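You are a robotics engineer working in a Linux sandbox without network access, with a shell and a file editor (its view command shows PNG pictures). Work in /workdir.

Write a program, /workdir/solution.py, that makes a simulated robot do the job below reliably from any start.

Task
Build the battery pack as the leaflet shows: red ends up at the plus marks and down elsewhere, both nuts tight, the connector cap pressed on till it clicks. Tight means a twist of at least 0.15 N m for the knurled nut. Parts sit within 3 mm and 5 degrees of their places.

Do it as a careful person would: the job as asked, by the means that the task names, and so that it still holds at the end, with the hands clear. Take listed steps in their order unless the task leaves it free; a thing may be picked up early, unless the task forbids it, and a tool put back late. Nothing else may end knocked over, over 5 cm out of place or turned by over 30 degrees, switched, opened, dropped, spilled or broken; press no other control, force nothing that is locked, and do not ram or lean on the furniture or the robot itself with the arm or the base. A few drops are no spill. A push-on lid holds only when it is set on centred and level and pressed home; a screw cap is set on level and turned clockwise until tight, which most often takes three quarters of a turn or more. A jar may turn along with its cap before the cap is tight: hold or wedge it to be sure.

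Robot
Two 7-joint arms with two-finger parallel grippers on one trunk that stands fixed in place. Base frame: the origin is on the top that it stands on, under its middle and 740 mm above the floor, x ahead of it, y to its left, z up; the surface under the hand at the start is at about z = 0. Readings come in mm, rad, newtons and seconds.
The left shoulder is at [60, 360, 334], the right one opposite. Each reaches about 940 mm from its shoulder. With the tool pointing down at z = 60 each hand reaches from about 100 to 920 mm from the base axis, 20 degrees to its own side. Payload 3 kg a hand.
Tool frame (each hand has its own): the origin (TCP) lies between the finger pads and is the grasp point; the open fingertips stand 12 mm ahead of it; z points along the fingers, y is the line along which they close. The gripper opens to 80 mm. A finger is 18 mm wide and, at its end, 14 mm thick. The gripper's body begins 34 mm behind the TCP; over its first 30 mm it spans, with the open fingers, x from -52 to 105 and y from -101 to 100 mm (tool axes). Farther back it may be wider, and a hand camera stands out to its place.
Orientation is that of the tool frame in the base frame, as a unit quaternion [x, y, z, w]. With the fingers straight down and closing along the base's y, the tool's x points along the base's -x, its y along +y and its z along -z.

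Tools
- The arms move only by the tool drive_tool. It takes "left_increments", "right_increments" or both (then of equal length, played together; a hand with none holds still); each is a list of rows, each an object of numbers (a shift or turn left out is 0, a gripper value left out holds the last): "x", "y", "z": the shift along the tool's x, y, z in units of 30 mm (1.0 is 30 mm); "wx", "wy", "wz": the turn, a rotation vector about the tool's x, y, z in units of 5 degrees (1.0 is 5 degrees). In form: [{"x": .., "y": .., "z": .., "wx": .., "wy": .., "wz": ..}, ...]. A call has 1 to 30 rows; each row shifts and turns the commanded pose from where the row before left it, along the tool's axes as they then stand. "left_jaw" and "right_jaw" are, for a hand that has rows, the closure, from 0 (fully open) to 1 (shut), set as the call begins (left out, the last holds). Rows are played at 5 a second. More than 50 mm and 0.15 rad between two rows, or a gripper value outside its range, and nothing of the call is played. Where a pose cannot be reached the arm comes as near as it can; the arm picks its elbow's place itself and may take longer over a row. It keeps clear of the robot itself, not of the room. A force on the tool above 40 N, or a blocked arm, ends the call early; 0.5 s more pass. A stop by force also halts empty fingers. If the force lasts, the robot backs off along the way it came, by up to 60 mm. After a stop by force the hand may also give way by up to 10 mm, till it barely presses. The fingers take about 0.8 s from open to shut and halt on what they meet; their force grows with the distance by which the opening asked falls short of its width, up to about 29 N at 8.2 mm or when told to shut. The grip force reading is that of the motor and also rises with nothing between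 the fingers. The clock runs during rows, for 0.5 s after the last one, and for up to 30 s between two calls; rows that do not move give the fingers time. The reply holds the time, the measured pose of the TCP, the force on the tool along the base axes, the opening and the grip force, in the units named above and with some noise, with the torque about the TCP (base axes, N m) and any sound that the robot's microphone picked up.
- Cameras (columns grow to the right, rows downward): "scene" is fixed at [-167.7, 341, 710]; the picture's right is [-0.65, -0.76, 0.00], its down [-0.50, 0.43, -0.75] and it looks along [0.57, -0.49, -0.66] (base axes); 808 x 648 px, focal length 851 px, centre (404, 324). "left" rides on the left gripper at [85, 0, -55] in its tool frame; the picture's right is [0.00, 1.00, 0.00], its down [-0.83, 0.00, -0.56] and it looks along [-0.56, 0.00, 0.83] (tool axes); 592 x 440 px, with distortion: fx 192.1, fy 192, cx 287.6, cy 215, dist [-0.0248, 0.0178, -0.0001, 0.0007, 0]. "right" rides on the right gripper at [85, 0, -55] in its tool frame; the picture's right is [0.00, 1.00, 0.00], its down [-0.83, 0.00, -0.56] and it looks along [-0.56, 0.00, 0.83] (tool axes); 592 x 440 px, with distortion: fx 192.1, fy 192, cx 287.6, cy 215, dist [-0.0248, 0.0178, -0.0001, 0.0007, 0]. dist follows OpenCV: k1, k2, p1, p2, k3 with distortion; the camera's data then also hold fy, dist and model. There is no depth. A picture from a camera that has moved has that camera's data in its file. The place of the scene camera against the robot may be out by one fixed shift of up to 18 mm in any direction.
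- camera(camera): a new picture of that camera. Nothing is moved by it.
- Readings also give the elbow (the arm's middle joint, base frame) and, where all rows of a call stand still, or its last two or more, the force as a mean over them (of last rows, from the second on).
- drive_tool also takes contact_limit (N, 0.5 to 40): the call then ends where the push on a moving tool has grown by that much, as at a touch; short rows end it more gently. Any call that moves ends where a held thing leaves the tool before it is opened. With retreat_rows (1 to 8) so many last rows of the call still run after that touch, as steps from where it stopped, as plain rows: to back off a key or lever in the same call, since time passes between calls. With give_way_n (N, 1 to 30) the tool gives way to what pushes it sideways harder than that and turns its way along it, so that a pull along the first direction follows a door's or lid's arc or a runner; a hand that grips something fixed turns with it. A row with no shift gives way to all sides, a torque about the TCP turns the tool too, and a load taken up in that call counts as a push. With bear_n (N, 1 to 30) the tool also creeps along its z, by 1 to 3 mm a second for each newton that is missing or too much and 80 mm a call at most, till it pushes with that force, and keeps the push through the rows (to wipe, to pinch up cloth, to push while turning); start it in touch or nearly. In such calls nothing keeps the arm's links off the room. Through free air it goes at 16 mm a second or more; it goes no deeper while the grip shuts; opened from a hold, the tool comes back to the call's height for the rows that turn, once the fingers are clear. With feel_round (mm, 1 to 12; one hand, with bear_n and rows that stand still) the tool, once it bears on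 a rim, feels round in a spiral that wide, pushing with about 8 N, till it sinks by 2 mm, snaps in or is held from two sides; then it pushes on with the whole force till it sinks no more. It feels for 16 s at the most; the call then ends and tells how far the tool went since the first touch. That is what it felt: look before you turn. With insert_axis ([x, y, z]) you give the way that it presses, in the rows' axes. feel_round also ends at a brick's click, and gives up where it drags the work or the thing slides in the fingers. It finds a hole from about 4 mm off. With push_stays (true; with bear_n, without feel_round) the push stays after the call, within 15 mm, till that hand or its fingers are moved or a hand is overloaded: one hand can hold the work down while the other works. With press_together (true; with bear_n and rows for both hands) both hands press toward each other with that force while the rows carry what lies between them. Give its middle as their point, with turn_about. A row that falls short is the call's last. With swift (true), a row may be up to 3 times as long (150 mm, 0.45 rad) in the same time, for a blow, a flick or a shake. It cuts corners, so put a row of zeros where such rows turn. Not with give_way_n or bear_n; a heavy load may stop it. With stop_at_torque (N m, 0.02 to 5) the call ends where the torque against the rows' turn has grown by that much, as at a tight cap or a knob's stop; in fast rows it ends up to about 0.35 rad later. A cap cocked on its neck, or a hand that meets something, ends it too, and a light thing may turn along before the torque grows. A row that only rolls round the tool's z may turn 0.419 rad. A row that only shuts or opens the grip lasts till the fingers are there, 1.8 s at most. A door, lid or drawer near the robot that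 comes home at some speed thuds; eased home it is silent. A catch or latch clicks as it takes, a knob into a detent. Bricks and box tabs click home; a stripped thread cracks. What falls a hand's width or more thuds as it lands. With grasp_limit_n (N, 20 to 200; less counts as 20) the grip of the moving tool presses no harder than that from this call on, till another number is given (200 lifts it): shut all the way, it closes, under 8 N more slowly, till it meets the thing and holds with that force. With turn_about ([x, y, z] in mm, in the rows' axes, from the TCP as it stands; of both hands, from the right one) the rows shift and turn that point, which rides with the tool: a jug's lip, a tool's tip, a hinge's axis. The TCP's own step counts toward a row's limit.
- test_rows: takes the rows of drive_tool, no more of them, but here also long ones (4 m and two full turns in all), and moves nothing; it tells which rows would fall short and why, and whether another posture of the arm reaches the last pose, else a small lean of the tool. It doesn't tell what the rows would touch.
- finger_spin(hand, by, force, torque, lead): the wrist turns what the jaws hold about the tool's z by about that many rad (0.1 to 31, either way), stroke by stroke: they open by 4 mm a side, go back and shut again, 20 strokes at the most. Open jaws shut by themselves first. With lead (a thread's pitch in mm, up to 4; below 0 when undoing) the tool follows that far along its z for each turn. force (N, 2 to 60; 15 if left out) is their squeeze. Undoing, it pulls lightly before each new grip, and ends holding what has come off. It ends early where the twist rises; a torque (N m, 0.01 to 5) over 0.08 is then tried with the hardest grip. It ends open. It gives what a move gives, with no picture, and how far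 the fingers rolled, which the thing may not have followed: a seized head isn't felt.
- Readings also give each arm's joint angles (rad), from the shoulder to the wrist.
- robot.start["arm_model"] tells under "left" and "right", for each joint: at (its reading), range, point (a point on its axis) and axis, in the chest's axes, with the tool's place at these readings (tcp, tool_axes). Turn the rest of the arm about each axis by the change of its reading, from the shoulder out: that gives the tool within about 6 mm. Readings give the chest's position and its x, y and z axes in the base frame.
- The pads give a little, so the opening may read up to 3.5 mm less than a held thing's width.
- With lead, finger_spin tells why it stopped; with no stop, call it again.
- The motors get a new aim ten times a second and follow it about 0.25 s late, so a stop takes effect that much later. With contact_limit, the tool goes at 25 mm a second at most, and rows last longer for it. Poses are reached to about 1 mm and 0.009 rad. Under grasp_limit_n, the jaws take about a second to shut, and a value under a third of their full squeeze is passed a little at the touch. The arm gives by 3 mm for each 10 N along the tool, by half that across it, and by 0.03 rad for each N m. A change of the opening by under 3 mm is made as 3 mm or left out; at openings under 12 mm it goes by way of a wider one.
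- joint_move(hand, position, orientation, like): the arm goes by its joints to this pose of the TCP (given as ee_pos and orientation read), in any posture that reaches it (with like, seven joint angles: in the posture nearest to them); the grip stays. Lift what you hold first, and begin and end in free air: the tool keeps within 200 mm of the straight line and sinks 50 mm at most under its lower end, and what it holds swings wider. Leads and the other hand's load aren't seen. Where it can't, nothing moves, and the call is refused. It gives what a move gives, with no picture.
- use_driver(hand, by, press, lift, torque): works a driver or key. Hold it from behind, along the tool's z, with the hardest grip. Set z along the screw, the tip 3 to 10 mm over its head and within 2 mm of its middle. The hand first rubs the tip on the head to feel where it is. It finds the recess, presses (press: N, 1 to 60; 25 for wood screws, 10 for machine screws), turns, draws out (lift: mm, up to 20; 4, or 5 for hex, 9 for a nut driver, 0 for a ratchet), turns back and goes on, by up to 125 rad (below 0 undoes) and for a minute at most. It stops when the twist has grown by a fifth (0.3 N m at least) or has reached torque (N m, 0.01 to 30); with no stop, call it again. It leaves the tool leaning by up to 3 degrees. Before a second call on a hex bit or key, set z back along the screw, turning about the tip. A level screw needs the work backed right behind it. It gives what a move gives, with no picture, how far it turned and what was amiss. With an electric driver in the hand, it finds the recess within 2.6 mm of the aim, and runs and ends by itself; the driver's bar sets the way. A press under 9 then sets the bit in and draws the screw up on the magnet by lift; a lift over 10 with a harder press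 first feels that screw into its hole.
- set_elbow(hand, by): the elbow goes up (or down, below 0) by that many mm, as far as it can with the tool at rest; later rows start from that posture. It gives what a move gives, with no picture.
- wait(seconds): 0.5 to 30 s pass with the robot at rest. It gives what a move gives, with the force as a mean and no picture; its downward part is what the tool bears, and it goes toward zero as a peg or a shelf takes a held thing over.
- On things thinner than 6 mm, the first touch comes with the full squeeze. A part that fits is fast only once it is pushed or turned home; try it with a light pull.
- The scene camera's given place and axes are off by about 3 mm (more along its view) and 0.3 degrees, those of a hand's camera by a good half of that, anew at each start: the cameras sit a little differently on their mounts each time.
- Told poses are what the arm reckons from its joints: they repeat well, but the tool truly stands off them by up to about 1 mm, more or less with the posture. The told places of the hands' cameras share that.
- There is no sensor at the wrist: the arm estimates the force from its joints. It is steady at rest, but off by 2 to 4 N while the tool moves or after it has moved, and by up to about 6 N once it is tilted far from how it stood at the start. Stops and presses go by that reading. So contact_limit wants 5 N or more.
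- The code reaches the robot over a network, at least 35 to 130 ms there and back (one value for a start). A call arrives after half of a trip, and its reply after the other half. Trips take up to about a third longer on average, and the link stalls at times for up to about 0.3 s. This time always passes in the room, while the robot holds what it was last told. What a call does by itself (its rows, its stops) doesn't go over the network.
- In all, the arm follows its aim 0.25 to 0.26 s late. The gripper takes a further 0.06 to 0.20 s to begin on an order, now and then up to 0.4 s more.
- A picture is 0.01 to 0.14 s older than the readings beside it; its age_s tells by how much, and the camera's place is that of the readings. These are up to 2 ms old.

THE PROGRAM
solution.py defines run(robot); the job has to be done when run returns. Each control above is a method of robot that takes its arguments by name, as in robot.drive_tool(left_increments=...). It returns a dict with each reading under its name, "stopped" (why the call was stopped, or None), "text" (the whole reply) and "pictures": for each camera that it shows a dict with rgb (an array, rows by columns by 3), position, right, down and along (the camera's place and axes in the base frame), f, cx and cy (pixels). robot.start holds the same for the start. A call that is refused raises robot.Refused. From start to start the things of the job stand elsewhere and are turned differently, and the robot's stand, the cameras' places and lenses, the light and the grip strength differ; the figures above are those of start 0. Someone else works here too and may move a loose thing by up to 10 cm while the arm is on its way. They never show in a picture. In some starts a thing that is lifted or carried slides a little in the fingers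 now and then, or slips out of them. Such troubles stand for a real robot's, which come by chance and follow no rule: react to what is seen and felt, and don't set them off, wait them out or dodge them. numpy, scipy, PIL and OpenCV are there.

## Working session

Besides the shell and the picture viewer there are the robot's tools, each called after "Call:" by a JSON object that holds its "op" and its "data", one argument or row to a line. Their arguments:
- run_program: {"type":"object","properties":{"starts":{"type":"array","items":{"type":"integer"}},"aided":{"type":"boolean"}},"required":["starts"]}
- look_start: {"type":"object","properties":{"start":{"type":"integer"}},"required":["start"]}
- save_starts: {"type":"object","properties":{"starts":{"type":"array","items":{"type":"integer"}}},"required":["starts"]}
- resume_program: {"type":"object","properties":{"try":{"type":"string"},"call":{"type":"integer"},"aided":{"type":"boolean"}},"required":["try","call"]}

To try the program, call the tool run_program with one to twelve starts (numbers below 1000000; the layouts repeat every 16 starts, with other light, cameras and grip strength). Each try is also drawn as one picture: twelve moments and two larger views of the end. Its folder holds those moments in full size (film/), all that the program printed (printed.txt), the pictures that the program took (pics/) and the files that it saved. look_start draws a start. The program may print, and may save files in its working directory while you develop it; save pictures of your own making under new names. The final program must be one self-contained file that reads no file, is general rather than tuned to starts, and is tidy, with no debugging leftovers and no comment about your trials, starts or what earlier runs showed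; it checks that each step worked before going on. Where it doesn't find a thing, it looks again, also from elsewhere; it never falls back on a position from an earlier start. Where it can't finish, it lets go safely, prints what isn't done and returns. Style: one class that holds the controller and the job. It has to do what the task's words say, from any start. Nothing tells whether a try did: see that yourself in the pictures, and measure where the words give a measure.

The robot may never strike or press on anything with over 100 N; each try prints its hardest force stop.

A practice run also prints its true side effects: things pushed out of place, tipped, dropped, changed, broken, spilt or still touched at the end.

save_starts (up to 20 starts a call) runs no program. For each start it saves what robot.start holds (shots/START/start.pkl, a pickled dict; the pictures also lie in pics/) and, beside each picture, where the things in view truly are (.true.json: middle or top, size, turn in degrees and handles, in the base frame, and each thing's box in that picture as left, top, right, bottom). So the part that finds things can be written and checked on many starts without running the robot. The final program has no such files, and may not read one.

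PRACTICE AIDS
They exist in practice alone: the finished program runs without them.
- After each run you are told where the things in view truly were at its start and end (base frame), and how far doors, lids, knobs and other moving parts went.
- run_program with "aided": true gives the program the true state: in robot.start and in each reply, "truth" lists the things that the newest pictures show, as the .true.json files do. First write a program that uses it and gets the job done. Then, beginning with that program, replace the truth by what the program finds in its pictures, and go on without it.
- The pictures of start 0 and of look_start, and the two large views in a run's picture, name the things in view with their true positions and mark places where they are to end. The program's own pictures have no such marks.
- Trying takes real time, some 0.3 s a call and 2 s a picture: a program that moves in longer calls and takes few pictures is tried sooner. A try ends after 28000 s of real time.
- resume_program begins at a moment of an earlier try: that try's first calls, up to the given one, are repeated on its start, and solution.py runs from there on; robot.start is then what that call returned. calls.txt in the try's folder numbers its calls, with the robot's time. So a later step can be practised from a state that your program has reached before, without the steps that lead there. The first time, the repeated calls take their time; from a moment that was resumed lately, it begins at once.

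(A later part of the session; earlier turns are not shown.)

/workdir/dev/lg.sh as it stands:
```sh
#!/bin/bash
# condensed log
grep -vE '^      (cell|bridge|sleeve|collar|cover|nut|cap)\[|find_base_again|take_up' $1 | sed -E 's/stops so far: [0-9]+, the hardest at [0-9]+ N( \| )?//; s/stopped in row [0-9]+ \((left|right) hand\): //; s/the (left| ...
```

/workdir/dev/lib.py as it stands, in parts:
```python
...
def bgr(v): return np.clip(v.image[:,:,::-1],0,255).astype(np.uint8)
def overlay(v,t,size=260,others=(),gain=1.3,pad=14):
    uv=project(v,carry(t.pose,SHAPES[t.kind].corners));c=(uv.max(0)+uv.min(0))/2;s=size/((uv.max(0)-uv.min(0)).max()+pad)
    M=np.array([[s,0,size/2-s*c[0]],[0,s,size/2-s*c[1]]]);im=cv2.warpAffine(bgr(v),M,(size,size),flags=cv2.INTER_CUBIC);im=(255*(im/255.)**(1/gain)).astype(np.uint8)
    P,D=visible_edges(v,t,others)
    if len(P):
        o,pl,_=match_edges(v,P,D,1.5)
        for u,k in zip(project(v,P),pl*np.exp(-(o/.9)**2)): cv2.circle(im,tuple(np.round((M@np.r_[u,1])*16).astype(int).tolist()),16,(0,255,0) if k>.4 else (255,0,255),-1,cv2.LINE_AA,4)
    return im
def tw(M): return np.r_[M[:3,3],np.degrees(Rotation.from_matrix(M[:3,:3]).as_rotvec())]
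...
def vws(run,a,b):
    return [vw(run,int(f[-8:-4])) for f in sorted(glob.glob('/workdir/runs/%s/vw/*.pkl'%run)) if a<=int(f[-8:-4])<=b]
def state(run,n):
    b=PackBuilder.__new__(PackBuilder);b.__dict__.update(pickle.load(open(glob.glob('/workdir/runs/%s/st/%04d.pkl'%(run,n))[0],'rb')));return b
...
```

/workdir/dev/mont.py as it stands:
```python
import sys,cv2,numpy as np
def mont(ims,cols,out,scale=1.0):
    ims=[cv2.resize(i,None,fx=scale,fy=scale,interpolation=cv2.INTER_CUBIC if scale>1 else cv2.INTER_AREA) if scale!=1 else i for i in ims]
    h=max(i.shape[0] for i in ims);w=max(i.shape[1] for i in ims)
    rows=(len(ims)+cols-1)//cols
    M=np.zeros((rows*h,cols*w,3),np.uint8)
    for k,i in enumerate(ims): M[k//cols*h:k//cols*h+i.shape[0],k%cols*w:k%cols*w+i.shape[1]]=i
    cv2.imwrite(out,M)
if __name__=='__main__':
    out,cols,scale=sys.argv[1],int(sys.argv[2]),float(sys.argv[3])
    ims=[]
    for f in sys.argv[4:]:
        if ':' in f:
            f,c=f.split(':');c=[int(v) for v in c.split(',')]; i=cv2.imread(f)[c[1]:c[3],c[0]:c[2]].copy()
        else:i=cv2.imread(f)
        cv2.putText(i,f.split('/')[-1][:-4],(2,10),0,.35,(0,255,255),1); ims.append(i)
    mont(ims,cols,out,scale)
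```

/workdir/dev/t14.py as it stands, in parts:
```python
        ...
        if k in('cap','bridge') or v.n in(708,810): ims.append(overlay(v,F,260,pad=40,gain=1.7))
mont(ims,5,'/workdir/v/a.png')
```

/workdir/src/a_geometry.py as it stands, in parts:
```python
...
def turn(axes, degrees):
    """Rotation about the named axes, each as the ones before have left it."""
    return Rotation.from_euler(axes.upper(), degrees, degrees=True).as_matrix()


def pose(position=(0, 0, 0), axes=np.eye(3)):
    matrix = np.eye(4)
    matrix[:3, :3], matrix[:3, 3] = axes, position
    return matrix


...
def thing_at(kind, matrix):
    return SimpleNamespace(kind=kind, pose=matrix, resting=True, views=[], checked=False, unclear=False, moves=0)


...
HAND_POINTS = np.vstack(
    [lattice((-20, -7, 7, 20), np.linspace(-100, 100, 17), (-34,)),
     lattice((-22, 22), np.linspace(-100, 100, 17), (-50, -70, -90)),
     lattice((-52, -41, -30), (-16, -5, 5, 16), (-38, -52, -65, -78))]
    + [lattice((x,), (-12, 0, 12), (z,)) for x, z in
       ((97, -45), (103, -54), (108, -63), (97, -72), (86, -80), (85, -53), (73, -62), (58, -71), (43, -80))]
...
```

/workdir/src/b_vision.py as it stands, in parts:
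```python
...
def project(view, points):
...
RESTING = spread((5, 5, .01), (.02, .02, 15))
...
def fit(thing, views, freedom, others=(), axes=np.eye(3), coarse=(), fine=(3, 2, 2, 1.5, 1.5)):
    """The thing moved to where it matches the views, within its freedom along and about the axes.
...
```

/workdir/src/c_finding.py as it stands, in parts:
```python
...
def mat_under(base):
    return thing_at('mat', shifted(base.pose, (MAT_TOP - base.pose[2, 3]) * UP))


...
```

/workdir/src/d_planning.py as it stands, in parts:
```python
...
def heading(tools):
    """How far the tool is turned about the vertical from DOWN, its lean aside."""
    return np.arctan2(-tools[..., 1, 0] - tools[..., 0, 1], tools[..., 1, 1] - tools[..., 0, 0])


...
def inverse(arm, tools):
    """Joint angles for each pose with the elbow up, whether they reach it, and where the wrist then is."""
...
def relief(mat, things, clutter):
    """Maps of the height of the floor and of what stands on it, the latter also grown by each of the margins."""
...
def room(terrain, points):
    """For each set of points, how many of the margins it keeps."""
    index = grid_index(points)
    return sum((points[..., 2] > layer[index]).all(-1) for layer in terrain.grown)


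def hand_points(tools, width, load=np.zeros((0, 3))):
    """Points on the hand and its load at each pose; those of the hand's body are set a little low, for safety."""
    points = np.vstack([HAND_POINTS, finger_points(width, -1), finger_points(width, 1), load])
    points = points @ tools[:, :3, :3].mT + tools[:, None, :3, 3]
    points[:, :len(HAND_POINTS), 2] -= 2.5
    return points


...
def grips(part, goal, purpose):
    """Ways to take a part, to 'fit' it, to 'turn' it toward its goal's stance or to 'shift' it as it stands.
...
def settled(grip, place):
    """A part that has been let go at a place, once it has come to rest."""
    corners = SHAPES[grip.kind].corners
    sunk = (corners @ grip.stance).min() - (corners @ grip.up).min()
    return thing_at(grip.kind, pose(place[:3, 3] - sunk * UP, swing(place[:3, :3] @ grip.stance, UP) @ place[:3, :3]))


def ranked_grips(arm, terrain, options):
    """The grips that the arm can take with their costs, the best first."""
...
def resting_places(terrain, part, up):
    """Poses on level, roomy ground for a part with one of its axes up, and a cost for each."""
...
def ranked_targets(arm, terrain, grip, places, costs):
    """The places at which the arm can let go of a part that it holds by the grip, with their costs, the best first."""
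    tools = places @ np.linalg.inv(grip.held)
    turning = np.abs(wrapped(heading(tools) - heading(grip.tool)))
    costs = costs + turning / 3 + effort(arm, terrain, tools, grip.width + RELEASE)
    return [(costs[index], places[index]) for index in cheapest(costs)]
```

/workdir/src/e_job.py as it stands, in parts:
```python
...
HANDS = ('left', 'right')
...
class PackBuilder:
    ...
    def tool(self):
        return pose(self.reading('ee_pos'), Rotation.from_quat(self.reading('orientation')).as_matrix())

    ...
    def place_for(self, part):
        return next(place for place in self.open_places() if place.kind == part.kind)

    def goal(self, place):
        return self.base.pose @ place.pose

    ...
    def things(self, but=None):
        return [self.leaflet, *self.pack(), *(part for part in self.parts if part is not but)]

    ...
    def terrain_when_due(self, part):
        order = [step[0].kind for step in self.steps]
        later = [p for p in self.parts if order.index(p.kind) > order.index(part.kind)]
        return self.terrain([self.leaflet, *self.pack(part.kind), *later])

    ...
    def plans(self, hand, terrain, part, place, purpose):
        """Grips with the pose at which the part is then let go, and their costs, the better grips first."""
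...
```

```bash
cd /workdir; sed -n '/^\[656/,/^\[742/p' runs/022_start0/log.txt | cut -c1-200; tail -30 runs/022_start0/log.txt | cut -c1-200; cat dev/lib.py; ls runs/022_start0/st | tail -20 | tr '\n' ' '
```

```text
[656 1190s cpu109 right] pick cap[ 175.1 -173.     7.5] up[ 0. -0. -1.] grip([ 175.9 -168.    17.5] 81/45 w21 o33 c3.8) 
    pick.refit cap e0.67 c0.83 s0.59 d[-0.1  0.2 -0.   0.  -0.  -1.1] true-est [-0.  -0.2  0.5]
      drive_ [ 175.9 -168.2   17.8] F [-0.7, -0.6, 0.5] w 33.7 
[670 1209s cpu109 right] put_down [ 400.  -280.    22.7]
    held cap s0.53 d[-0.   0.   0.1 -0.  -0.   0. ]
      drive_ [ 404.6 -287.4   29.5] F [-0.9, -1.3, 1.4] w 20.2 stopped in row 8 (right hand): touch
    put_down.refit cap e0.75 c0.75 s0.62 d[ 2.8 -5.6 -0.  -0.  -0.   0.4]
[678 1220s cpu110 right] inspect cap[ 402.8 -285.6   21. ] up[-1.  0. -0.]
      cap[ 401.9 -282.7   20.3] up[-1.  -0.  -0.1] TUMBLED s0.62
[684 1229s cpu113 right] take_up right
[686 1229s cpu113 right] pick cap[ 401.9 -282.7   20.3] up[-1.  -0.  -0.1] grip([ 401.8 -282.5   28.5] 123/-9 w21 o35 c1.3) 
    pick.refit cap e0.67 c0.74 s0.55 d[-0.3 -0.2 -0.2  5.2  2.4  2.4]
      drive_ [ 401.7 -282.9   29.3] F [-1.5, -1.5, 1.3] w 35.1 stopped in row 6 (right hand): touch
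[700 1252s cpu113 right] put_down [ 400. -260.   21.]
    held cap s0.43 d[-2.5  2.5 -0.7 -0.  -0.  -0. ]
      drive_ [ 403.7 -263.2   28.8] F [0.0, -1.7, 1.3] w 20.2 stopped in row 8 (right hand): touch
    put_down.refit cap e0.45 c0.62 s0.33 d[ 0.7 -1.4 -0.   0.  -0.   0.6]
[708 1260s cpu114 right] inspect cap[ 400.7 -261.4   21. ] up[-1. -0.  0.]
      cap[ 404.1 -264.7   20.1] up[-1. -0.  0.] TUMBLED s0.33
Setback: no cap can be reached
[714 1270s cpu116 right] recover
[714 1270s cpu116 right] withdraw
[717 1279s cpu116 right] survey 
    find_base_again.refit base e0.50 c0.68 s0.38 d[-0.3 -0.8  0.  -0.  -0.  -0.3]
    find_base_again.refit base e0.53 c0.64 s0.39 d[-0.3 -0.4  0.  -0.  -0.  -0.2]
      cap[ 404.1 -264.7   20.1] up[-1. -0.  0.] TUMBLED s0.33
      base [339.8 -69.6  40.3   0.   -0.  -90.4] missing {} clutter 5587
Setback: no cap can be reached
[742 1298s cpu126 right] recover
    find_base_again.refit base e0.53 c0.61 s0.39 d[ 0.2  0.   0.   0.  -0.   0.2]
      cap[ 404.1 -264.7   20.1] up[-1. -0.  0.] TUMBLED s0.33
      base [339.9 -69.8  40.3   0.   -0.  -90.2] missing {} clutter 5539
Setback: no cap can be reached
[910 1483s cpu181 right] recover
[910 1483s cpu181 right] withdraw
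[913 1495s cpu181 right] survey 
    find_base_again.refit base e0.51 c0.62 s0.37 d[-0.2 -0.2  0.  -0.  -0.  -0.3]
    find_base_again.refit base e0.52 c0.60 s0.38 d[-0.2 -0.3  0.   0.  -0.  -0.3]
      cap[ 404.1 -264.7   20.1] up[-1. -0.  0.] TUMBLED s0.33
      base [339.8 -70.1  40.3   0.   -0.  -90.6] missing {} clutter 5673
Setback: no cap can be reached
[938 1513s cpu190 right] recover
[938 1513s cpu190 right] withdraw
[941 1526s cpu190 right] survey 
    find_base_again.refit base e0.52 c0.65 s0.39 d[ 0.   0.3  0.  -0.  -0.  -0. ]
    find_base_again.refit base e0.54 c0.66 s0.41 d[ 0.   0.3  0.  -0.  -0.  -0.1]
      cap[ 404.1 -264.7   20.1] up[-1. -0.  0.] TUMBLED s0.33
      base [339.8 -69.8  40.3   0.   -0.  -90.6] missing {} clutter 5158
Setback: no cap can be reached
[966 1545s cpu200 right] recover
[966 1545s cpu200 right] withdraw
[969 1557s cpu200 right] survey 
    find_base_again.refit base e0.51 c0.65 s0.39 d[-0.  -0.4  0.  -0.  -0.  -0. ]
    find_base_again.refit base e0.52 c0.66 s0.40 d[-0.  -0.6  0.   0.  -0.  -0. ]
      cap[ 404.1 -264.7   20.1] up[-1. -0.  0.] TUMBLED s0.33
      base [339.7 -70.4  40.3   0.1  -0.  -90.7] missing {} clutter 5494
Setback: no cap can be reached
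[994 1576s cpu209 right] withdraw
Not fitted: cap
import sys,pickle,glob,time
sys.path.insert(0,'/workdir/dev')
exec(''.join(open(f).read() for f in sorted(glob.glob('/workdir/src/[a-e]_*.py'))))
from mont import mont
np.set_printoptions(precision=2,suppress=True,linewidth=200)
def loadviews(f,mounts=None):
    P=pickle.load(open(f,'rb'));V=[];T={}
    for p in P:
        for t in p.get('truth') or []: T[(t['name'],tuple(t['centre']))]=t
        if p['cam']=='scene':continue
        h=p['cam']
        if isinstance(p['right'],tuple): p['left_pose']=p['left'];p['right_pose']=p['right'];p['right']=np.cross(p['down'],p['along'])
        v=make_view(p,h,mounts[h] if mounts else pose(),pose(*p[h+'_pose']),p.get(h+'_w',80));v.tag=p['tag'];v.tool=pose(*p[h+'_pose']);V.append(v)
    return V,list(T.values())
PAL=np.array([(200,120,40),(120,170,210),(200,200,200),(0,170,0),(0,0,220),(0,130,255),(0,255,255),(60,0,60)],np.uint8)
def bgr(v): return np.clip(v.image[:,:,::-1],0,255).astype(np.uint8)
def overlay(v,t,size=260,others=(),gain=1.3,pad=14):
    uv=project(v,carry(t.pose,SHAPES[t.kind].corners));c=(uv.max(0)+uv.min(0))/2;s=size/((uv.max(0)-uv.min(0)).max()+pad)
    M=np.array([[s,0,size/2-s*c[0]],[0,s,size/2-s*c[1]]]);im=cv2.warpAffine(bgr(v),M,(size,size),flags=cv2.INTER_CUBIC);im=(255*(im/255.)**(1/gain)).astype(np.uint8)
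    P,D=visible_edges(v,t,others)
    if len(P):
        o,pl,_=match_edges(v,P,D,1.5)
        for u,k in zip(project(v,P),pl*np.exp(-(o/.9)**2)): cv2.circle(im,tuple(np.round((M@np.r_[u,1])*16).astype(int).tolist()),16,(0,255,0) if k>.4 else (255,0,255),-1,cv2.LINE_AA,4)
    return im
def tw(M): return np.r_[M[:3,3],np.degrees(Rotation.from_matrix(M[:3,:3]).as_rotvec())]
def vw(run,n):
    d=pickle.load(open(glob.glob('/workdir/runs/%s/vw/%04d.pkl'%(run,n))[0],'rb'));v=SimpleNamespace(**d)
    v.colours=cv2.imdecode(d['colours'],0);v.image=cv2.imdecode(d['image'],1).astype(np.float32);v.gaps={};v.n=n;return v
def vws(run,a,b):
    return [vw(run,int(f[-8:-4])) for f in sorted(glob.glob('/workdir/runs/%s/vw/*.pkl'%run)) if a<=int(f[-8:-4])<=b]
def state(run,n):
    b=PackBuilder.__new__(PackBuilder);b.__dict__.update(pickle.load(open(glob.glob('/workdir/runs/%s/st/%04d.pkl'%(run,n))[0],'rb')));return b
def ortho(v,z,x0,x1,y0,y1,s=2):
    X,Y=np.meshgrid(np.arange(x1,x0,-1/s),np.arange(y1,y0,-1/s),indexing='ij');uv=project(v,np.stack([X,Y,0*X+z],-1)).astype(np.float32)
    return cv2.remap(bgr(v),uv,None,cv2.INTER_CUBIC),cv2.remap(v.colours,uv,None,cv2.INTER_NEAREST,borderValue=7)
0443.pkl 0467.pkl 0493.pkl 0518.pkl 0543.pkl 0573.pkl 0624.pkl 0654.pkl 0684.pkl 0714.pkl 0742.pkl 0770.pkl 0798.pkl 0826.pkl 0854.pkl 0882.pkl 0910.pkl 0938.pkl 0966.pkl 0994.pkl 
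```

```bash
cd /workdir; cat > dev/t20.py <<'E'
from lib import *
run='022_start0'
b=state(run,714);cap=b.parts[0];print(cap.pose,cap.unclear,cap.moves)
ims=[]
for v in vws(run,50,66)+vws(run,656,714):
    if v.n<70: p=np.array([175.3,-173,7.5])
    elif v.n<670: p=np.array([175.3,-173,7.5])
    elif v.n<700: p=np.array([402,-283,21.])
    else: p=np.array([403,-263,21.])
    if v.held is not None: p=(v.tool@v.held.held)[:3,3]
    if v.n<58 or 63<v.n<70: continue
    uv=project(v,p);d=np.linalg.norm(v.pose[:3,3]-p);r=192*22/d;s=200/(2*r)
    M=np.array([[s,0,100-s*uv[0]],[0,s,100-s*uv[1]]]);im=cv2.warpAffine(bgr(v),M,(200,200),flags=cv2.INTER_CUBIC)
    cv2.putText(im,'%d h%d'%(v.n,np.degrees(heading(v.tool))),(3,14),0,.45,(255,255,255),1,cv2.LINE_AA);ims.append(im)
print(len(ims))
while len(ims)%6: ims.append(0*ims[0])
cv2.imwrite('/workdir/v/a.png',np.vstack([np.hstack(ims[i:i+6]) for i in range(0,len(ims),6)]))
E
cd dev; OMP_NUM_THREADS=1 python t20.py
```

```text
[[  -0.     -0.76   -0.65  404.07]
 [   0.06   -0.65    0.76 -264.67]
 [  -1.     -0.03    0.05   20.07]
 [   0.      0.      0.      1.  ]] False 2
14
```

View /workdir/v/a.png

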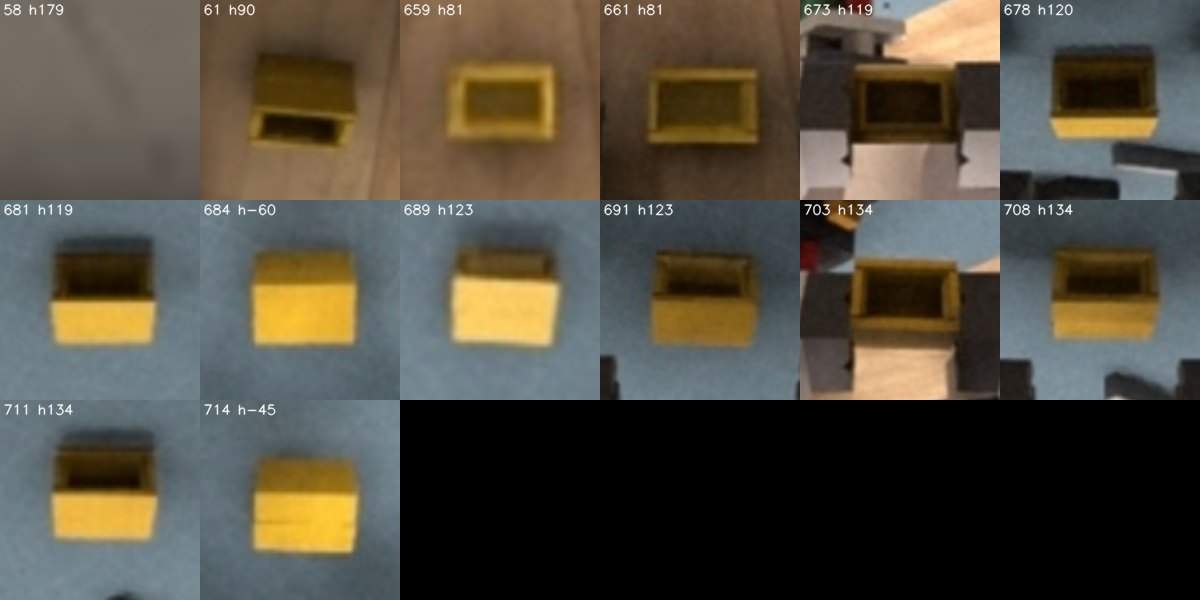

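```bash
cd /workdir; cat > dev/t21.py <<'E'
from lib import *
run='022_start0'
for n in (684,714):
    b=state(run,n);cap=b.parts[0];place=b.place_for(cap);goal=b.goal(place)
    terrain=b.terrain(b.things(cap));later=b.terrain_when_due(cap)
    G=grips(cap,goal,'turn');print(n,len(G),cap.pose[2,2])
    for hand,arm in b.arms.items():
        R=ranked_grips(arm,terrain,G);print(hand,len(R))
        for c,g in R[:4]:
            P=resting_places(terrain,cap,g.up);T=ranked_targets(arm,terrain,g,*P)
            print('  ',round(c,1),g.tool[:3,3],np.degrees(heading(g.tool)).round(),g.tool[2,:3],g.up,len(P[0]),len(T),[round(t[0],1) for t in T[:3]])
            for t in T[:60:12]:
                s=settled(g,t[1]);print('     ',s.pose[:3,3],s.pose[2,:3],[(h,[round(x[0],1) for x in islice(b.plans(h,later,s,place,'fit'),1)]) for h in HANDS])
E
cd dev; OMP_NUM_THREADS=1 python t21.py 2>&1 | head -70; cat t8.py | head -60
```

```text
684 60 -0.09828846342215881
left 0
right 0
714 76 0.045484772074669416
left 0
right 0
# offline dry run of the planner on true layouts
from lib import *
import json,os
st=pickle.load(open('/workdir/shots/0/start.pkl','rb'))
class R: start=st
CAPS={0:(176,-173,7.5,180,83),2:(147,-53,7,90,135),8:(190,-116,10.5,-1,-10),10:(193,-99,7.5,0,30)}
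def world(s):
    T={}
    for f in glob.glob('/workdir/shots/%d/pics/*.true.json'%s):
        for t in json.load(open(f))['things']: T[(t['name'],tuple(t['centre']))]=t
    cov=[t for t in T.values() if t['name'].endswith('cover')][0]['centre']
    if os.path.exists('world%d.pkl'%s):
        base,lf,parts,cl=pickle.load(open('world%d.pkl'%s,'rb'))
        P=[]
        for p in parts:
            q=thing_at(p.kind,p.pose);q.resting=p.resting;P.append(q)
            if p.kind=='cap':
                if s==0:q.pose=q.pose@pose(axes=turn('y',180))
                if s in(2,10):q.pose=q.pose@pose(axes=turn('y',90))
        return base,lf,P,cl
    base=thing_at('base',pose((cov[0]-4,cov[1]+202,40.5),turn('z',-90)));mat=mat_under(base)
    lf=thing_at('leaflet',pose((base.pose[0,3]+175,base.pose[1,3],0),turn('zx',(-90,60))));P=[]
    for t in T.values():
        k=t['name'].split()[-1];c=np.array(t['centre'],float)
        if t['tilt'] in(0,180,90):
            up={0:(0,0,1),180:(0,0,-1),90:(1,0,0)}[t['tilt']]
            M=standing(k,up,t['yaw']+90*(t['tilt']==90),np.r_[c[:2],0]);M[2,3]+=14*(c[2]-M[2,3]>7)+8*(k=='cover')
        else: M=pose(c,turn('yz',(-t['tilt'],t['yaw'])))
        P.append(thing_at(k,M))
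    P.append(thing_at('cap',standing('cap',(0,0,1),40,np.array([base.pose[0,3]-70,base.pose[1,3]-10,14.]))))
    return base,lf,P,np.zeros((0,3))
class D(PackBuilder):
    def can_drive(s,p): return len(p)<=30
    def take_up(s,h):
        if h!=s.hand: s.log.append('<%s>'%h[0]);s.hand=h;s.at(forward(s.arms[h],np.array([READY]))[0][0])
    def at(s,M):
        s.aim=M;s.reply=dict(s.reply);s.reply[s.hand+'_joint angles']=inverse(s.arms[s.hand],M[None])[0][0];s.reply[s.hand+'_width']=30
    def pick(s,part,grip,path): s.g=grip;s.p=part;s.forget(part);return True
    def d(s,M): return '%d/%d'%(np.degrees(heading(M)),np.degrees(np.arcsin(M[2,0])))
    def fit_in(s,place,t): part=s.p;place.filled=True;M=t@np.linalg.inv(s.g.held);s.log.append(part.kind[:3]+('(%s>%s)'%(s.d(s.g.tool),s.d(M)) if part.kind in('cap',) else ''));s.at(shifted(M,40*UP))
    def put_down(s,t):
        part=s.p
        M=t@np.linalg.inv(s.g.held);s.log.append('[%s %s %s > %s %s]'%(part.kind,part.pose[:3,3].astype(int),s.d(s.g.tool),t[:3,3].astype(int),s.d(M)))
        part.pose=settled(s.g,t).pose;part.moves+=1;part.checked=False;s.parts.append(part);s.at(shifted(M,40*UP))
for s in map(int,sys.argv[1:]):
    t0=time.time();b=D(R);b.log=[];b.base,b.leaflet,b.parts,b.clutter=world(s);b.steps=leaflet_steps([1,0,1,0]);b.take_up('left')
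    try:
        for step in b.steps:
            for k in range(20):
                if all(p.filled for p in step):break
                if not b.clear_the_way(): b.work_on(step)
    except RuntimeError as e: b.log.append('FAIL %s %s'%(e,[(p.kind,p.pose[:3,3].round()) for p in b.parts if p.kind==step[0].kind]))
    print(s,'%.0fs'%(time.time()-t0),' '.join(b.log),flush=True)
```

```bash
cd /workdir; cat > dev/t21.py <<'E'
from lib import *
run='022_start0'
for n in (714,):
    b=state(run,n);cap=b.parts[0];place=b.place_for(cap);goal=b.goal(place)
    terrain=b.terrain(b.things(cap));later=b.terrain_when_due(cap)
    bare=relief(mat_under(b.base),[],np.zeros((0,3)))
    G=[g for g in grips(cap,goal,'turn') if g.opening>30];print(n,len(G),cap.pose[2,2])
    for g in G:
        T=g.tool[None];P=hand_points(T,g.opening)
        print(g.tool[:3,3],np.degrees(heading(g.tool)).round(),np.degrees(np.arcsin(g.tool[2,0])).round(),g.up,'room',room(terrain,P),room(bare,P),'low',P[0,:len(HAND_POINTS),2].min().round(1),[inverse(a,T)[1][0] for a in b.arms.values()])
E
cd dev; OMP_NUM_THREADS=1 python t21.py 2>&1 | head -70
```

```text
714 38 0.045484772074669416
[ 401.67 -261.9    28.48] 130.0 12.0 [-0.26  0.    0.97] room [0] [0] low 51.4 [np.True_, np.True_]
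[ 401.47 -261.68   29.07] 130.0 17.0 [-0.26  0.    0.97] room [0] [0] low 46.7 [np.True_, np.True_]
[ 401.33 -261.51   29.52] 130.0 22.0 [-0.26  0.    0.97] room [0] [0] low 41.8 [np.True_, np.True_]
[ 399.4  -259.19   28.79] 130.0 27.0 [0. 0. 1.] room [0] [0] low 35.5 [np.True_, np.True_]
[ 401.23 -261.39   29.84] 130.0 27.0 [-0.26  0.    0.97] room [0] [0] low 36.6 [np.True_, np.True_]
[ 399.1  -258.84   28.97] 130.0 32.0 [0. 0. 1.] room [0] [0] low 30.1 [np.True_, np.True_]
[ 401.18 -261.33   30.02] 130.0 32.0 [-0.26  0.    0.97] room [0] [0] low 31.2 [np.True_, np.True_]
[ 398.88 -258.57   29.03] 130.0 37.0 [0. 0. 1.] room [0] [0] low 24.6 [np.True_, np.True_]
[ 401.17 -261.33   30.07] 130.0 37.0 [-0.26  0.    0.97] room [0] [0] low 25.6 [np.True_, np.True_]
[ 398.72 -258.39   28.97] 130.0 42.0 [0. 0. 1.] room [0] [0] low 18.9 [np.True_, np.True_]
[ 401.22 -261.39   29.97] 130.0 42.0 [-0.26  0.    0.97] room [0] [0] low 19.9 [np.True_, np.True_]
[ 398.63 -258.28   28.8 ] 129.0 47.0 [0. 0. 1.] room [0] [0] low 13.2 [np.True_, np.True_]
[ 401.32 -261.5    29.74] 129.0 47.0 [-0.26  0.    0.97] room [0] [0] low 14.2 [np.True_, np.True_]
[ 398.61 -258.26   28.5 ] 129.0 52.0 [0. 0. 1.] room [0] [0] low 7.5 [np.False_, np.True_]
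[ 401.47 -261.67   29.38] 129.0 52.0 [-0.26  0.    0.97] room [0] [0] low 8.3 [np.False_, np.True_]
[ 398.66 -258.33   28.09] 129.0 57.0 [0. 0. 1.] room [0] [0] low 1.7 [np.False_, np.True_]
[ 401.66 -261.9    28.88] 129.0 57.0 [-0.26  0.    0.97] room [0] [0] low 2.5 [np.False_, np.True_]
[ 398.79 -258.47   27.57] 129.0 62.0 [0. 0. 1.] room [0] [0] low -3.9 [np.False_, np.True_]
[ 401.91 -262.17   28.25] 129.0 62.0 [-0.26  0.    0.97] room [0] [0] low -3.3 [np.False_, np.True_]
[ 398.79 -258.47   27.57] -51.0 -62.0 [0. 0. 1.] room [0] [0] low -41.8 [np.False_, np.True_]
[ 401.91 -262.17   28.25] -51.0 -62.0 [-0.26  0.    0.97] room [0] [0] low -41.1 [np.False_, np.True_]
[ 398.66 -258.33   28.09] -51.0 -57.0 [0. 0. 1.] room [0] [0] low -32.4 [np.False_, np.True_]
[ 401.66 -261.9    28.88] -51.0 -57.0 [-0.26  0.    0.97] room [0] [0] low -31.7 [np.False_, np.True_]
[ 398.61 -258.26   28.5 ] -51.0 -52.0 [0. 0. 1.] room [0] [0] low -23.8 [np.False_, np.True_]
[ 401.47 -261.67   29.38] -51.0 -52.0 [-0.26  0.    0.97] room [0] [0] low -22.9 [np.False_, np.True_]
[ 398.63 -258.28   28.8 ] -51.0 -47.0 [0. 0. 1.] room [0] [0] low -15.0 [np.True_, np.True_]
[ 401.32 -261.5    29.74] -51.0 -47.0 [-0.26  0.    0.97] room [0] [0] low -14.1 [np.True_, np.True_]
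[ 398.72 -258.39   28.97] -50.0 -42.0 [0. 0. 1.] room [0] [0] low -6.1 [np.True_, np.True_]
[ 401.22 -261.39   29.97] -50.0 -42.0 [-0.26  0.    0.97] room [0] [0] low -5.1 [np.True_, np.True_]
[ 398.88 -258.57   29.03] -50.0 -37.0 [0. 0. 1.] room [0] [0] low 3.0 [np.True_, np.True_]
[ 401.17 -261.33   30.07] -50.0 -37.0 [-0.26  0.    0.97] room [0] [0] low 4.0 [np.True_, np.True_]
[ 399.1  -258.84   28.97] -50.0 -32.0 [0. 0. 1.] room [0] [0] low 12.1 [np.True_, np.True_]
[ 401.18 -261.33   30.02] -50.0 -32.0 [-0.26  0.    0.97] room [0] [0] low 13.2 [np.True_, np.True_]
[ 399.4  -259.19   28.79] -50.0 -27.0 [0. 0. 1.] room [0] [0] low 21.2 [np.True_, np.True_]
[ 401.23 -261.39   29.84] -50.0 -27.0 [-0.26  0.    0.97] room [0] [0] low 22.3 [np.True_, np.True_]
[ 401.33 -261.51   29.52] -50.0 -22.0 [-0.26  0.    0.97] room [0] [0] low 31.3 [np.True_, np.True_]
[ 401.47 -261.68   29.07] -50.0 -17.0 [-0.26  0.    0.97] room [0] [0] low 40.1 [np.True_, np.True_]
[ 401.67 -261.9    28.48] -50.0 -12.0 [-0.26  0.    0.97] room [0] [0] low 48.7 [np.True_, np.True_]
```

```bash
cd /workdir; cat > dev/t22.py <<'E'
from lib import *
run='022_start0'
b=state(run,714);cap=b.parts[0]
V=vws(run,708,714)
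t=thing_at('cap',pose((404,-264,21),turn('zy',(133,90))))
t=fit(t,V,RESTING);print(tw(t.pose),t.edges,t.colour)
V2=vws(run,678,691)
t2=thing_at('cap',pose((402,-283,21),turn('zy',(122,90))))
t2=fit(t2,V2,RESTING);print(tw(t2.pose),t2.edges,t2.colour)
ims=[overlay(v,t,300) for v in V]+[overlay(v,t2,300) for v in V2]
while len(ims)%4: ims.append(0*ims[0])
cv2.imwrite('/workdir/v/a.png',np.vstack([np.hstack(ims[i:i+4]) for i in range(0,len(ims),4)]))
E
cd dev; OMP_NUM_THREADS=1 python t22.py 2>&1 | head -70
```

```text
[ 403.51 -264.05   21.    -97.82   45.16   97.82] 0.465017558665922 0.6666666666666666
[ 401.98 -284.12   21.    -90.57   52.53   90.57] 0.6191740399551732 0.7948717948717948
```

View /workdir/v/a.png

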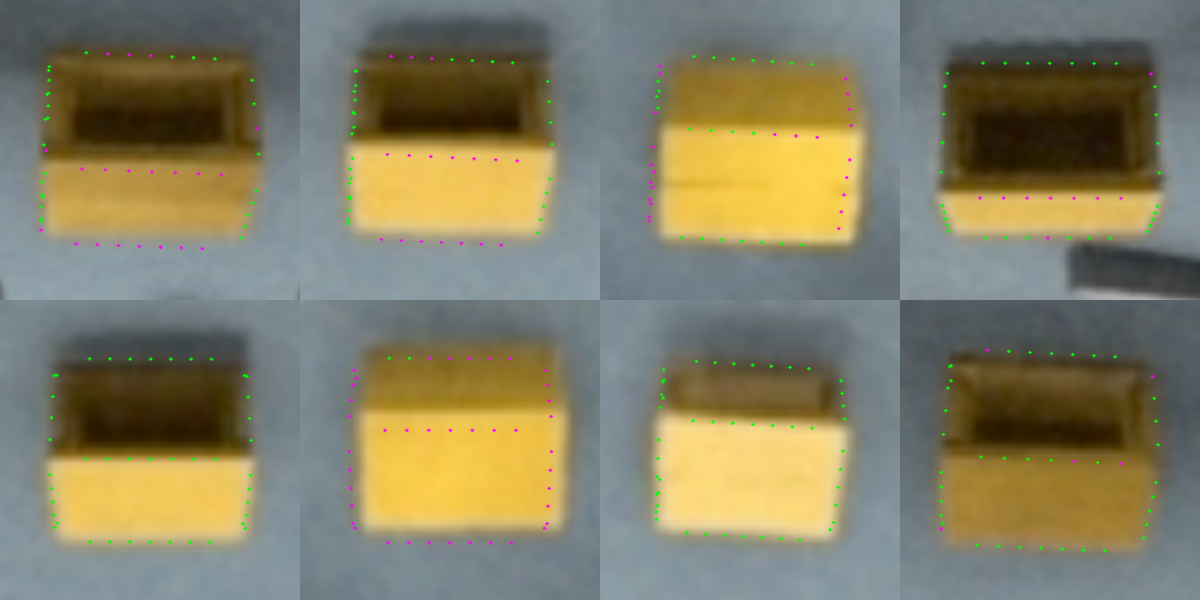

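```bash
cd /workdir; dev/lg.sh runs/022_start8/log.txt | grep -vE 'fit_in.fit|pick.refit|held |confirm' | cut -c1-170 | sed -n '1,20p;40,120p'
```

```text
[0 0s None] begin
[8 10s left] look_at_base 
[27 35s left] survey 
[52 52s left] inspect cell[499.8 -92.9 26.8] up[0.8 -0.1 0.6]
[58 91s left] inspect cap[189.5 -116.5 10.5] up[0. 1. -0.]
[67 109s left] inspect nut[179.4 62.6 7. ] up[0 0. -1.]
[73 120s left] inspect nut[274.9 -2.5 21. ] up[0. 0 1.]
 base [339.7 -69.6 40.3 0. 0. -90. ] missing {} clutter 41753
[81 131s left] pick cell[443.6 -173.6 46.5] up[0. 0. 1.] grip([443.6 -173.6 81. ] 6/0 w18 o30 c0.0) 
[94 156s left] fit_in cell[-34.5 -11.5 11.5] [328.2 -35.2 62.8]
[105 165s left] pick cell[362.2 132.2 46.5] up[0 0 1.] grip([362.2 132.2 81. ] 58/0 w18 o30 c0.0) 
[114 175s left] fit_in cell[-34.5 11.5 11.5] [351.2 -35.2 62.8]
[129 188s left] pick cell[362.3 86.5 46.5] up[0. 0 -1.] grip([362.3 86.5 81. ] 46/0 w18 o30 c0.0) 
[142 203s left] fit_in cell[-11.5 -11.5 11.5] [328.2 -58.2 62.8]
[157 219s left] pick cell[362.3 178. 46.5] up[0. 0. -1.] grip([362.4 178. 81. ] -80/0 w18 o30 c0.0) 
[168 231s left] fit_in cell[-11.5 11.5 11.5] [351.2 -58.2 62.8]
[184 248s left] withdraw
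[191 264s right] look_at_base
[209 285s right] pick cell[217.4 175.8 46.5] up[0. 0. 1.] grip([217.4 175.8 81. ] 70/0 w18 o30 c0.0) 
Setback: the cell has slipped out of the fingers
[387 477s right] fit_in cell[11.5 11.5 11.5] [352.1 -80.9 62.6]
[402 491s right] pick sleeve[293.8 -112.6 28.3] up[0 0 1.] grip([293.8 -112.6 44.8] -175/0 w12 o24 c0.0) 
[414 505s right] fit_in sleeve[-60. 0. 15.] [340.9 -9.4 55.1]
 drive_ [340.9 -10.6 71.7] F [-1.7, 0.3, 1.8] w 11.5 touch
[427 520s right] pick sleeve[199.3 222.6 14.3] up[0 0 1.] grip([199.3 222.6 30.8] 3/0 w12 o24 c0.0) 
[437 533s right] fit_in sleeve[60. 0. 15.] [340.4 -129.4 55.1]
 drive_ [340.4 -130. 71.7] F [-1.2, 0.7, 0.1] w 11.5 touch
[452 550s right] pick collar[429.8 -267.7 24. ] up[0 0. 1.] grip([429.8 -267.7 27.5] 90/0 w52 o64 c0.0) 
[461 562s right] fit_in collar[0. 0. 39.5] [340.7 -69.4 79.6]
Setback: the collar has slipped out of the fingers
[463 564s right] recover
[463 564s right] withdraw
[466 568s right] survey 
 drive_ [411.3 -64.7 387.2] F [-1.1, 0.7, 0.4] w 79.8 heard: thud
 base [340.5 -69.3 40.1 0. 0. -90.3] missing {} clutter 6194
[493 585s right] pick collar[411.5 -64.8 23.9] up[0. 0. 1.] grip([421.2 -6.6 29.5] 80/19 w52 o64 c4.5) 
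[506 617s right] put_down [420. -260. 24.]
 drive_ [419.6 -199.8 29.8] F [-1.4, 0.4, 0.2] w 51.8 touch
 put_down.refit collar e0.66 c0.92 s0.63 d[0.2 0.1 0 0 0. 0.2] true-est [-0.2 -0.1 0. ]
[517 627s right] pick collar[420.2 -259.9 24. ] up[0 0. 1.] grip([420.2 -259.9 27.5] 90/0 w52 o64 c0.0) 
[527 639s right] fit_in collar[0. 0. 39.5] [340.5 -69.4 79.6]
 drive_ [340. -69.5 83.4] F [0.3, 0.3, 1.0] w 51.8 touch
[540 654s right] withdraw
[549 667s left] pick bridge[254.7 -180.6 21.5] up[0. 0. 1.] grip([254.7 -180.6 33. ] -6/0 w13 o25 c0.0) 
[560 680s left] fit_in bridge[-23. 0. 51.5] [340.6 -46.4 91.6]
 drive_ [339.4 -46.9 108.3] F [-0.6, 1.5, 2.3] w 13.0 touch
[575 692s left] pick bridge[237.7 -378.9 7.5] up[0. 0 1.] grip([237.7 -378.9 19. ] -154/0 w13 o25 c0.0) 
[585 706s left] fit_in bridge[23. 0. 51.5] [340.4 -92.4 91.6]
 drive_ [341.7 -93. 106.6] F [-0.3, 0.4, 0.5] w 13.2 touch
 drive_* [336. -91.1 103.7] F [2.3, -1.5, 1.0] w 13.2 went: [-5.8, 2.2, -1.8] | sank
 drive_ [336.8 -91.7 103.6] F [1.4, -0.2, 0.8] w 13.2 touch
[602 733s left] pick cover[343.9 -271.7 25. ] up[0 0. 1.] grip([343.9 -271.7 28. ] -90/0 w52 o64 c0.0) 
[612 746s left] fit_in cover[0. 0. 52.5] [340.5 -69.4 92.6]
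 drive_ [340.1 -68.9 95.7] F [-1.4, -0.5, 1.8] w 51.2 touch
[627 759s left] pick nut[274.8 -2.5 21. ] up[0 0 1.] grip([274.8 -2.5 30.2] -174/29 w19 o31 c1.2) 
[636 772s left] put_down [260. -240. 21.]
 drive_ [260.1 -240.4 30.1] F [-1.6, -0.4, 1.4] w 19.2 touch
 put_down.refit nut e0.71 c0.76 s0.59 d[0 0 0 0. 0 0.] true-est [0. 0. 0.]
[646 781s left] pick nut[260. -240. 21.] up[0. 0. 1.] grip([260. -240. 28.] -154/0 w20 o32 c0.0) 
[655 792s left] fit_in nut[-60. 0. 62.5] [340.8 -9.4 107.2]
 drive_ [339.5 -8.7 115.1] F [0.7, -0.1, 1.1] w 19.0 touch
[664 802s left] tighten
 finger [339.2 -9.2 112.3] F [0.1, -1.1, 0.6] w 31.0 fingers rolled: 18.85 | strokes: 7
 finger [338.9 -9.9 110.9] F [-0.5, 0.4, 0.5] w 31.0 fingers rolled: 18.675 | strokes: 7
 finger [339.2 -9.9 113.5] F [-0.2, -0.6, 1.8] w 31.0 fingers rolled: 4.59 | strokes: 5 | stopped: the twist at the wrist rose to the torque asked for
[671 976s left] pick nut[179.3 62.6 7. ] up[0. 0. -1.] grip([179.5 60.1 17. ] -85/40 w20 o32 c3.8) 
[683 995s left] put_down [260. -240. 25.2]
 drive_ [261.4 -249.3 30.2] F [0.3, 0.6, 0.3] w 19.0 touch
 put_down.refit nut e0.39 c0.81 s0.34 d[-3.1 2.1 0. 0. 0. 16.4] true-est [0.1 -6.1 0.2]
[692 1009s left] inspect nut[256.9 -237.9 23.8] up[-0.1 -1. 0. ]
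[701 1027s left] pick nut[255.6 -238.9 23.8] up[1. 0. -0.] grip([256.7 -247.4 30.3] 97/-35 w20 o32 c2.8) 
[715 1047s left] put_down [240. -240. 21.]
 put_down.refit nut e0.43 c0.92 s0.41 d[1.3 1.5 0 0 0. 16.1] true-est [0.7 -0.5 0. ]
[723 1057s left] inspect nut[241.3 -238.5 21. ] up[0. 0. 1.]
[731 1068s left] pick nut[241.2 -239.2 21. ] up[0. 0. -1.] grip([236.6 -234.5 29.6] 133/54 w19 o31 c2.8) 
[739 1084s left] pick nut[240.6 -239.2 21. ] up[0. 0. -1.] grip([236.1 -234.6 29.6] 134/54 w20 o32 c2.8) 
[746 1092s left] pick nut[241.5 -239. 21. ] up[0. 0. -1.] grip([236.9 -234.3 29.6] 134/54 w20 o32 c2.8) 
[753 1100s left] pick nut[241.3 -239.1 21. ] up[0. 0. -1.] grip([236.8 -234.4 29.5] 134/54 w20 o32 c2.8) 
[760 1109s left] pick nut[241.2 -239.2 21. ] up[0. 0. -1.] grip([236.2 -234.9 29.5] 139/54 w19 o31 c2.8) 
Setback: the left arm fell short: None
[770 1122s left] recover
[770 1122s left] withdraw
 test: left hand would fall short: row 1 (row 1: the arm would meet the robot's body; short by 80.0 mm and 0.0 rad; another posture of the arm reaches the last pose)
 test: left hand would fall short: row 1 (row 1: the arm would meet the robot's body; short by 80.0 mm and 0.0 rad; another posture of the arm reaches the last pose)
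 test: left hand would fall short: row 1 (row 1: the arm would meet the robot's body; short by 80.0 mm and 0.0 rad; another posture of the arm reaches the last pose)
 drive_ [235.7 -235.1 54.2] F [-1.6, 0.7, -0.7] w 31.0 left hand out of reach, approached as far as the arm can: row 1 (row 1: the arm would meet the robot's body; short 
Setback: the left arm fell short: None
[774 1124s left] recover
[774 1124s left] withdraw
 test: left hand would fall short: row 1 (row 1: the arm would meet the robot's body; short by 79.0 mm and 0.0 rad; another posture of the arm reaches the last pose)
 test: left hand would fall short: row 1 (row 1: the arm would meet the robot's body; short by 79.0 mm and 0.0 rad; another posture of the arm reaches the last pose)
 test: left hand would fall short: row 1 (row 1: the arm would meet the robot's body; short by 79.0 mm and 0.0 rad; another posture of the arm reaches the last pose)
 drive_ [235.7 -235.2 54.2] F [-1.7, 0.6, -0.6] w 31.0 left hand out of reach, approached as far as the arm can: row 1 (row 1: the arm would meet the robot's body; short 
Setback: the left arm fell short: None
[778 1125s left] recover
[778 1125s left] withdraw
 test: left hand would fall short: row 1 (row 1: the arm would meet the robot's body; short by 79.0 mm and 0.0 rad; another posture of the arm reaches the last pose)
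 test: left hand would fall short: row 1 (row 1: the arm would meet the robot's body; short by 79.0 mm and 0.0 rad; another posture of the arm reaches the last pose)
 test: left hand would fall short: row 1 (row 1: the arm would meet the robot's body; short by 79.0 mm and 0.0 rad; another posture of the arm reaches the last pose)
 drive_ [235.7 -235.1 54.2] F [-1.5, 0.5, -0.8] w 31.0 left hand out of reach, approached as far as the arm can: row 1 (row 1: the arm would meet the robot's body; short 
Setback: the left arm fell short: None
```

```bash
cd /workdir; sed -n '/^\[671/,/^\[774/p' runs/022_start8/log.txt | cut -c1-330 | grep -v take_up | head -70; dev/lg.sh runs/022_start8/log.txt | grep -vE 'fit_in.fit|pick.refit|confirm' | cut -c1-170 | sed -n '24,50p'
```

```text
[671 976s cpu136 left] pick nut[179.3  62.6   7. ] up[ 0.  0. -1.] grip([179.5  60.1  17. ] -85/40 w20 o32 c3.8) 
    pick.refit nut e0.64 c0.97 s0.63 d[-0.5 -0.4 -0.  -0.  -0.  -0. ] true-est [ 0.2 -0.2  0. ]
      drive_ [179.1  59.7  16.9] F [0.7, -0.5, 0.0] w 31.0 
[683 995s cpu137 left] put_down [ 260.  -240.    25.2]
    held nut s0.46 d[ 0.1  0.   0.1  0.   0.  -0. ] true-est [ 0.8 -0.1  0.1]
      drive_ [ 261.4 -249.3   30.2] F [0.3, 0.6, 0.3] w 19.0 stopped in row 7 (left hand): touch
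    put_down.refit nut e0.39 c0.81 s0.34 d[-3.1  2.1  0.   0.   0.  16.4] true-est [ 0.1 -6.1  0.2]
[692 1009s cpu137 left] inspect nut[ 256.9 -237.9   23.8] up[-0.1 -1.   0. ]
      nut[ 255.6 -238.9   23.8] up[ 1.  0. -0.] rest s0.34
[701 1027s cpu140 left] pick nut[ 255.6 -238.9   23.8] up[ 1.  0. -0.] grip([ 256.7 -247.4   30.3] 97/-35 w20 o32 c2.8) 
    pick.refit nut e0.55 c0.91 s0.52 d[ 0.4 -0.4 -0.  -0.  -0.  -1. ] true-est [ 1.  -4.6  0.2]
      drive_ [ 257.4 -248.3   31.1] F [-0.2, 1.4, -0.7] w 32.0 
[715 1047s cpu141 left] put_down [ 240. -240.   21.]
    held nut s0.63 d[-0.1  0.3 -3.3 -0.   0.   0. ] true-est [ 0.6 -0.   7.5]
      drive_ [ 235.8 -234.7   28.6] F [-2.1, 1.1, 4.2] w 19.0 
    put_down.refit nut e0.43 c0.92 s0.41 d[ 1.3  1.5 -0.  -0.   0.  16.1] true-est [ 0.7 -0.5  0. ]
[723 1057s cpu141 left] inspect nut[ 241.3 -238.5   21. ] up[0. 0. 1.]
      nut[ 241.2 -239.2   21. ] up[ 0.  0. -1.] rest s0.41
[731 1068s cpu147 left] pick nut[ 241.2 -239.2   21. ] up[ 0.  0. -1.] grip([ 236.6 -234.5   29.6] 133/54 w19 o31 c2.8) 
    pick.refit nut e0.53 c0.97 s0.51 d[-0.6  0.  -0.   0.  -0.  18.3] true-est [1.4 0.2 0. ]
[739 1084s cpu151 left] pick nut[ 240.6 -239.2   21. ] up[ 0.  0. -1.] grip([ 236.1 -234.6   29.6] 134/54 w20 o32 c2.8) 
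    pick.refit nut e0.54 c0.97 s0.53 d[  0.8   0.3  -0.    0.    0.  -22. ] true-est [ 0.5 -0.   0. ]
[746 1092s cpu155 left] pick nut[ 241.5 -239.    21. ] up[ 0.  0. -1.] grip([ 236.9 -234.3   29.6] 134/54 w20 o32 c2.8) 
    pick.refit nut e0.56 c0.97 s0.55 d[-0.1 -0.1 -0.  -0.   0.  21.4] true-est [0.7 0.1 0. ]
[753 1100s cpu159 left] pick nut[ 241.3 -239.1   21. ] up[ 0.  0. -1.] grip([ 236.8 -234.4   29.5] 134/54 w20 o32 c2.8) 
    pick.refit nut e0.55 c0.97 s0.54 d[-0.1 -0.1 -0.   0.   0.   9.8] true-est [0.8 0.2 0. ]
[760 1109s cpu163 left] pick nut[ 241.2 -239.2   21. ] up[ 0.  0. -1.] grip([ 236.2 -234.9   29.5] 139/54 w19 o31 c2.8) 
    pick.refit nut e0.59 c0.97 s0.57 d[ 0.1 -0.  -0.   0.   0.   5.8] true-est [0.7 0.2 0. ]
Setback: the left arm fell short: None
[770 1122s cpu164 left] recover
[770 1122s cpu164 left] withdraw
      test: left hand would fall short: row 1 (row 1: the arm would meet the robot's body; short by 80.0 mm and 0.0 rad; another posture of the arm reaches the last pose)
      test: left hand would fall short: row 1 (row 1: the arm would meet the robot's body; short by 80.0 mm and 0.0 rad; another posture of the arm reaches the last pose)
      test: left hand would fall short: row 1 (row 1: the arm would meet the robot's body; short by 80.0 mm and 0.0 rad; another posture of the arm reaches the last pose)
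      drive_ [ 235.7 -235.1   54.2] F [-1.6, 0.7, -0.7] w 31.0 left hand out of reach, approached as far as the arm can: row 1 (row 1: the arm would meet the robot's body; short by 40.0 mm and 0.0 rad)
Setback: the left arm fell short: None
[774 1124s cpu164 left] recover
 drive_ [216.5 174.6 101.2] F [-0.5, 0.1, 0.0] w 0.0 the held thing left the tool
Setback: the cell has slipped out of the fingers
[220 298s right] recover
[220 298s right] withdraw
[223 302s right] survey 
 base [340.7 -69.4 40.1 0. 0. -90.2] missing {} clutter 6356
[250 320s right] pick cell[218.3 175.3 46.5] up[0. 0. 1.] grip([218.3 175.3 81. ] 31/0 w18 o30 c0.0) 
[263 345s right] fit_in cell[11.5 -11.5 11.5] [329.1 -80.8 62.6]
 held cell s0.65 d[0.3 -0.3 -0.2 0. 0 0 ] true-est [0.3 0.3 0.3]
[278 358s right] pick cell[423.9 86.1 46.5] up[0 0. -1.] grip([423.9 86.1 81. ] 83/0 w18 o30 c0.0) 
[287 368s right] fit_in cell[34.5 -11.5 11.5] [329. -103.8 62.6]
 held cell s0.66 d[0.2 0.2 0.2 0. 0. 0 ] true-est [-0.6 -0.7 -0.4]
[302 382s right] pick cell[424.2 132.1 46.5] up[0 0. -1.] grip([424.2 132.1 81. ] 70/0 w18 o30 c0.0) 
[314 395s right] fit_in cell[34.5 11.5 11.5] [352. -103.9 62.6]
 held cell s0.60 d[0.9 0. 0.3 0 0 0. ] true-est [-0.2 -0.3 -0.7]
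[329 408s right] pick cell[499.9 -92.9 27. ] up[0.8 -0.1 0.6] grip([495.4 -92.9 32.3] 0/-14 w18 o30 c0.6) 
[341 425s right] put_down [460. -400. 9.]
 held cell s0.52 d[1.2 0.4 -1.7 0 0 0. ] true-est [-0.5 -0.3 1.2]
 drive_ [458.6 -400.7 16.6] F [0.8, 1.1, 0.4] w 17.2 touch
 put_down.refit cell e0.60 c0.62 s0.44 d[-0.6 -0.3 0 0. 0. -0.1] true-est [-0.4 -0.7 0. ]
[352 435s right] pick cell[459.4 -400.3 9. ] up[1. -0.1 0 ] grip([485.3 -402.6 16.1] -5/45 w18 o30 c2.7) 
[361 448s right] put_down [480. -400. 32.5]
 held cell s0.48 d[-0.2 0.3 -1.1 0. 0. 0 ] true-est [2.4 0.4 1.1]
 drive_ [474. -403. 59.2] F [-0.7, -1.2, 0.8] w 17.5 touch
 put_down.refit cell e0.63 c0.77 s0.53 d[4.9 2.3 0 0. 0. -0.1] true-est [-0.9 -0.3 0.5]
[375 462s right] pick cell[484.9 -397.7 32.5] up[0 0 1.] grip([484.9 -397.7 67. ] 100/0 w18 o30 c0.0) 
[387 477s right] fit_in cell[11.5 11.5 11.5] [352.1 -80.9 62.6]
```

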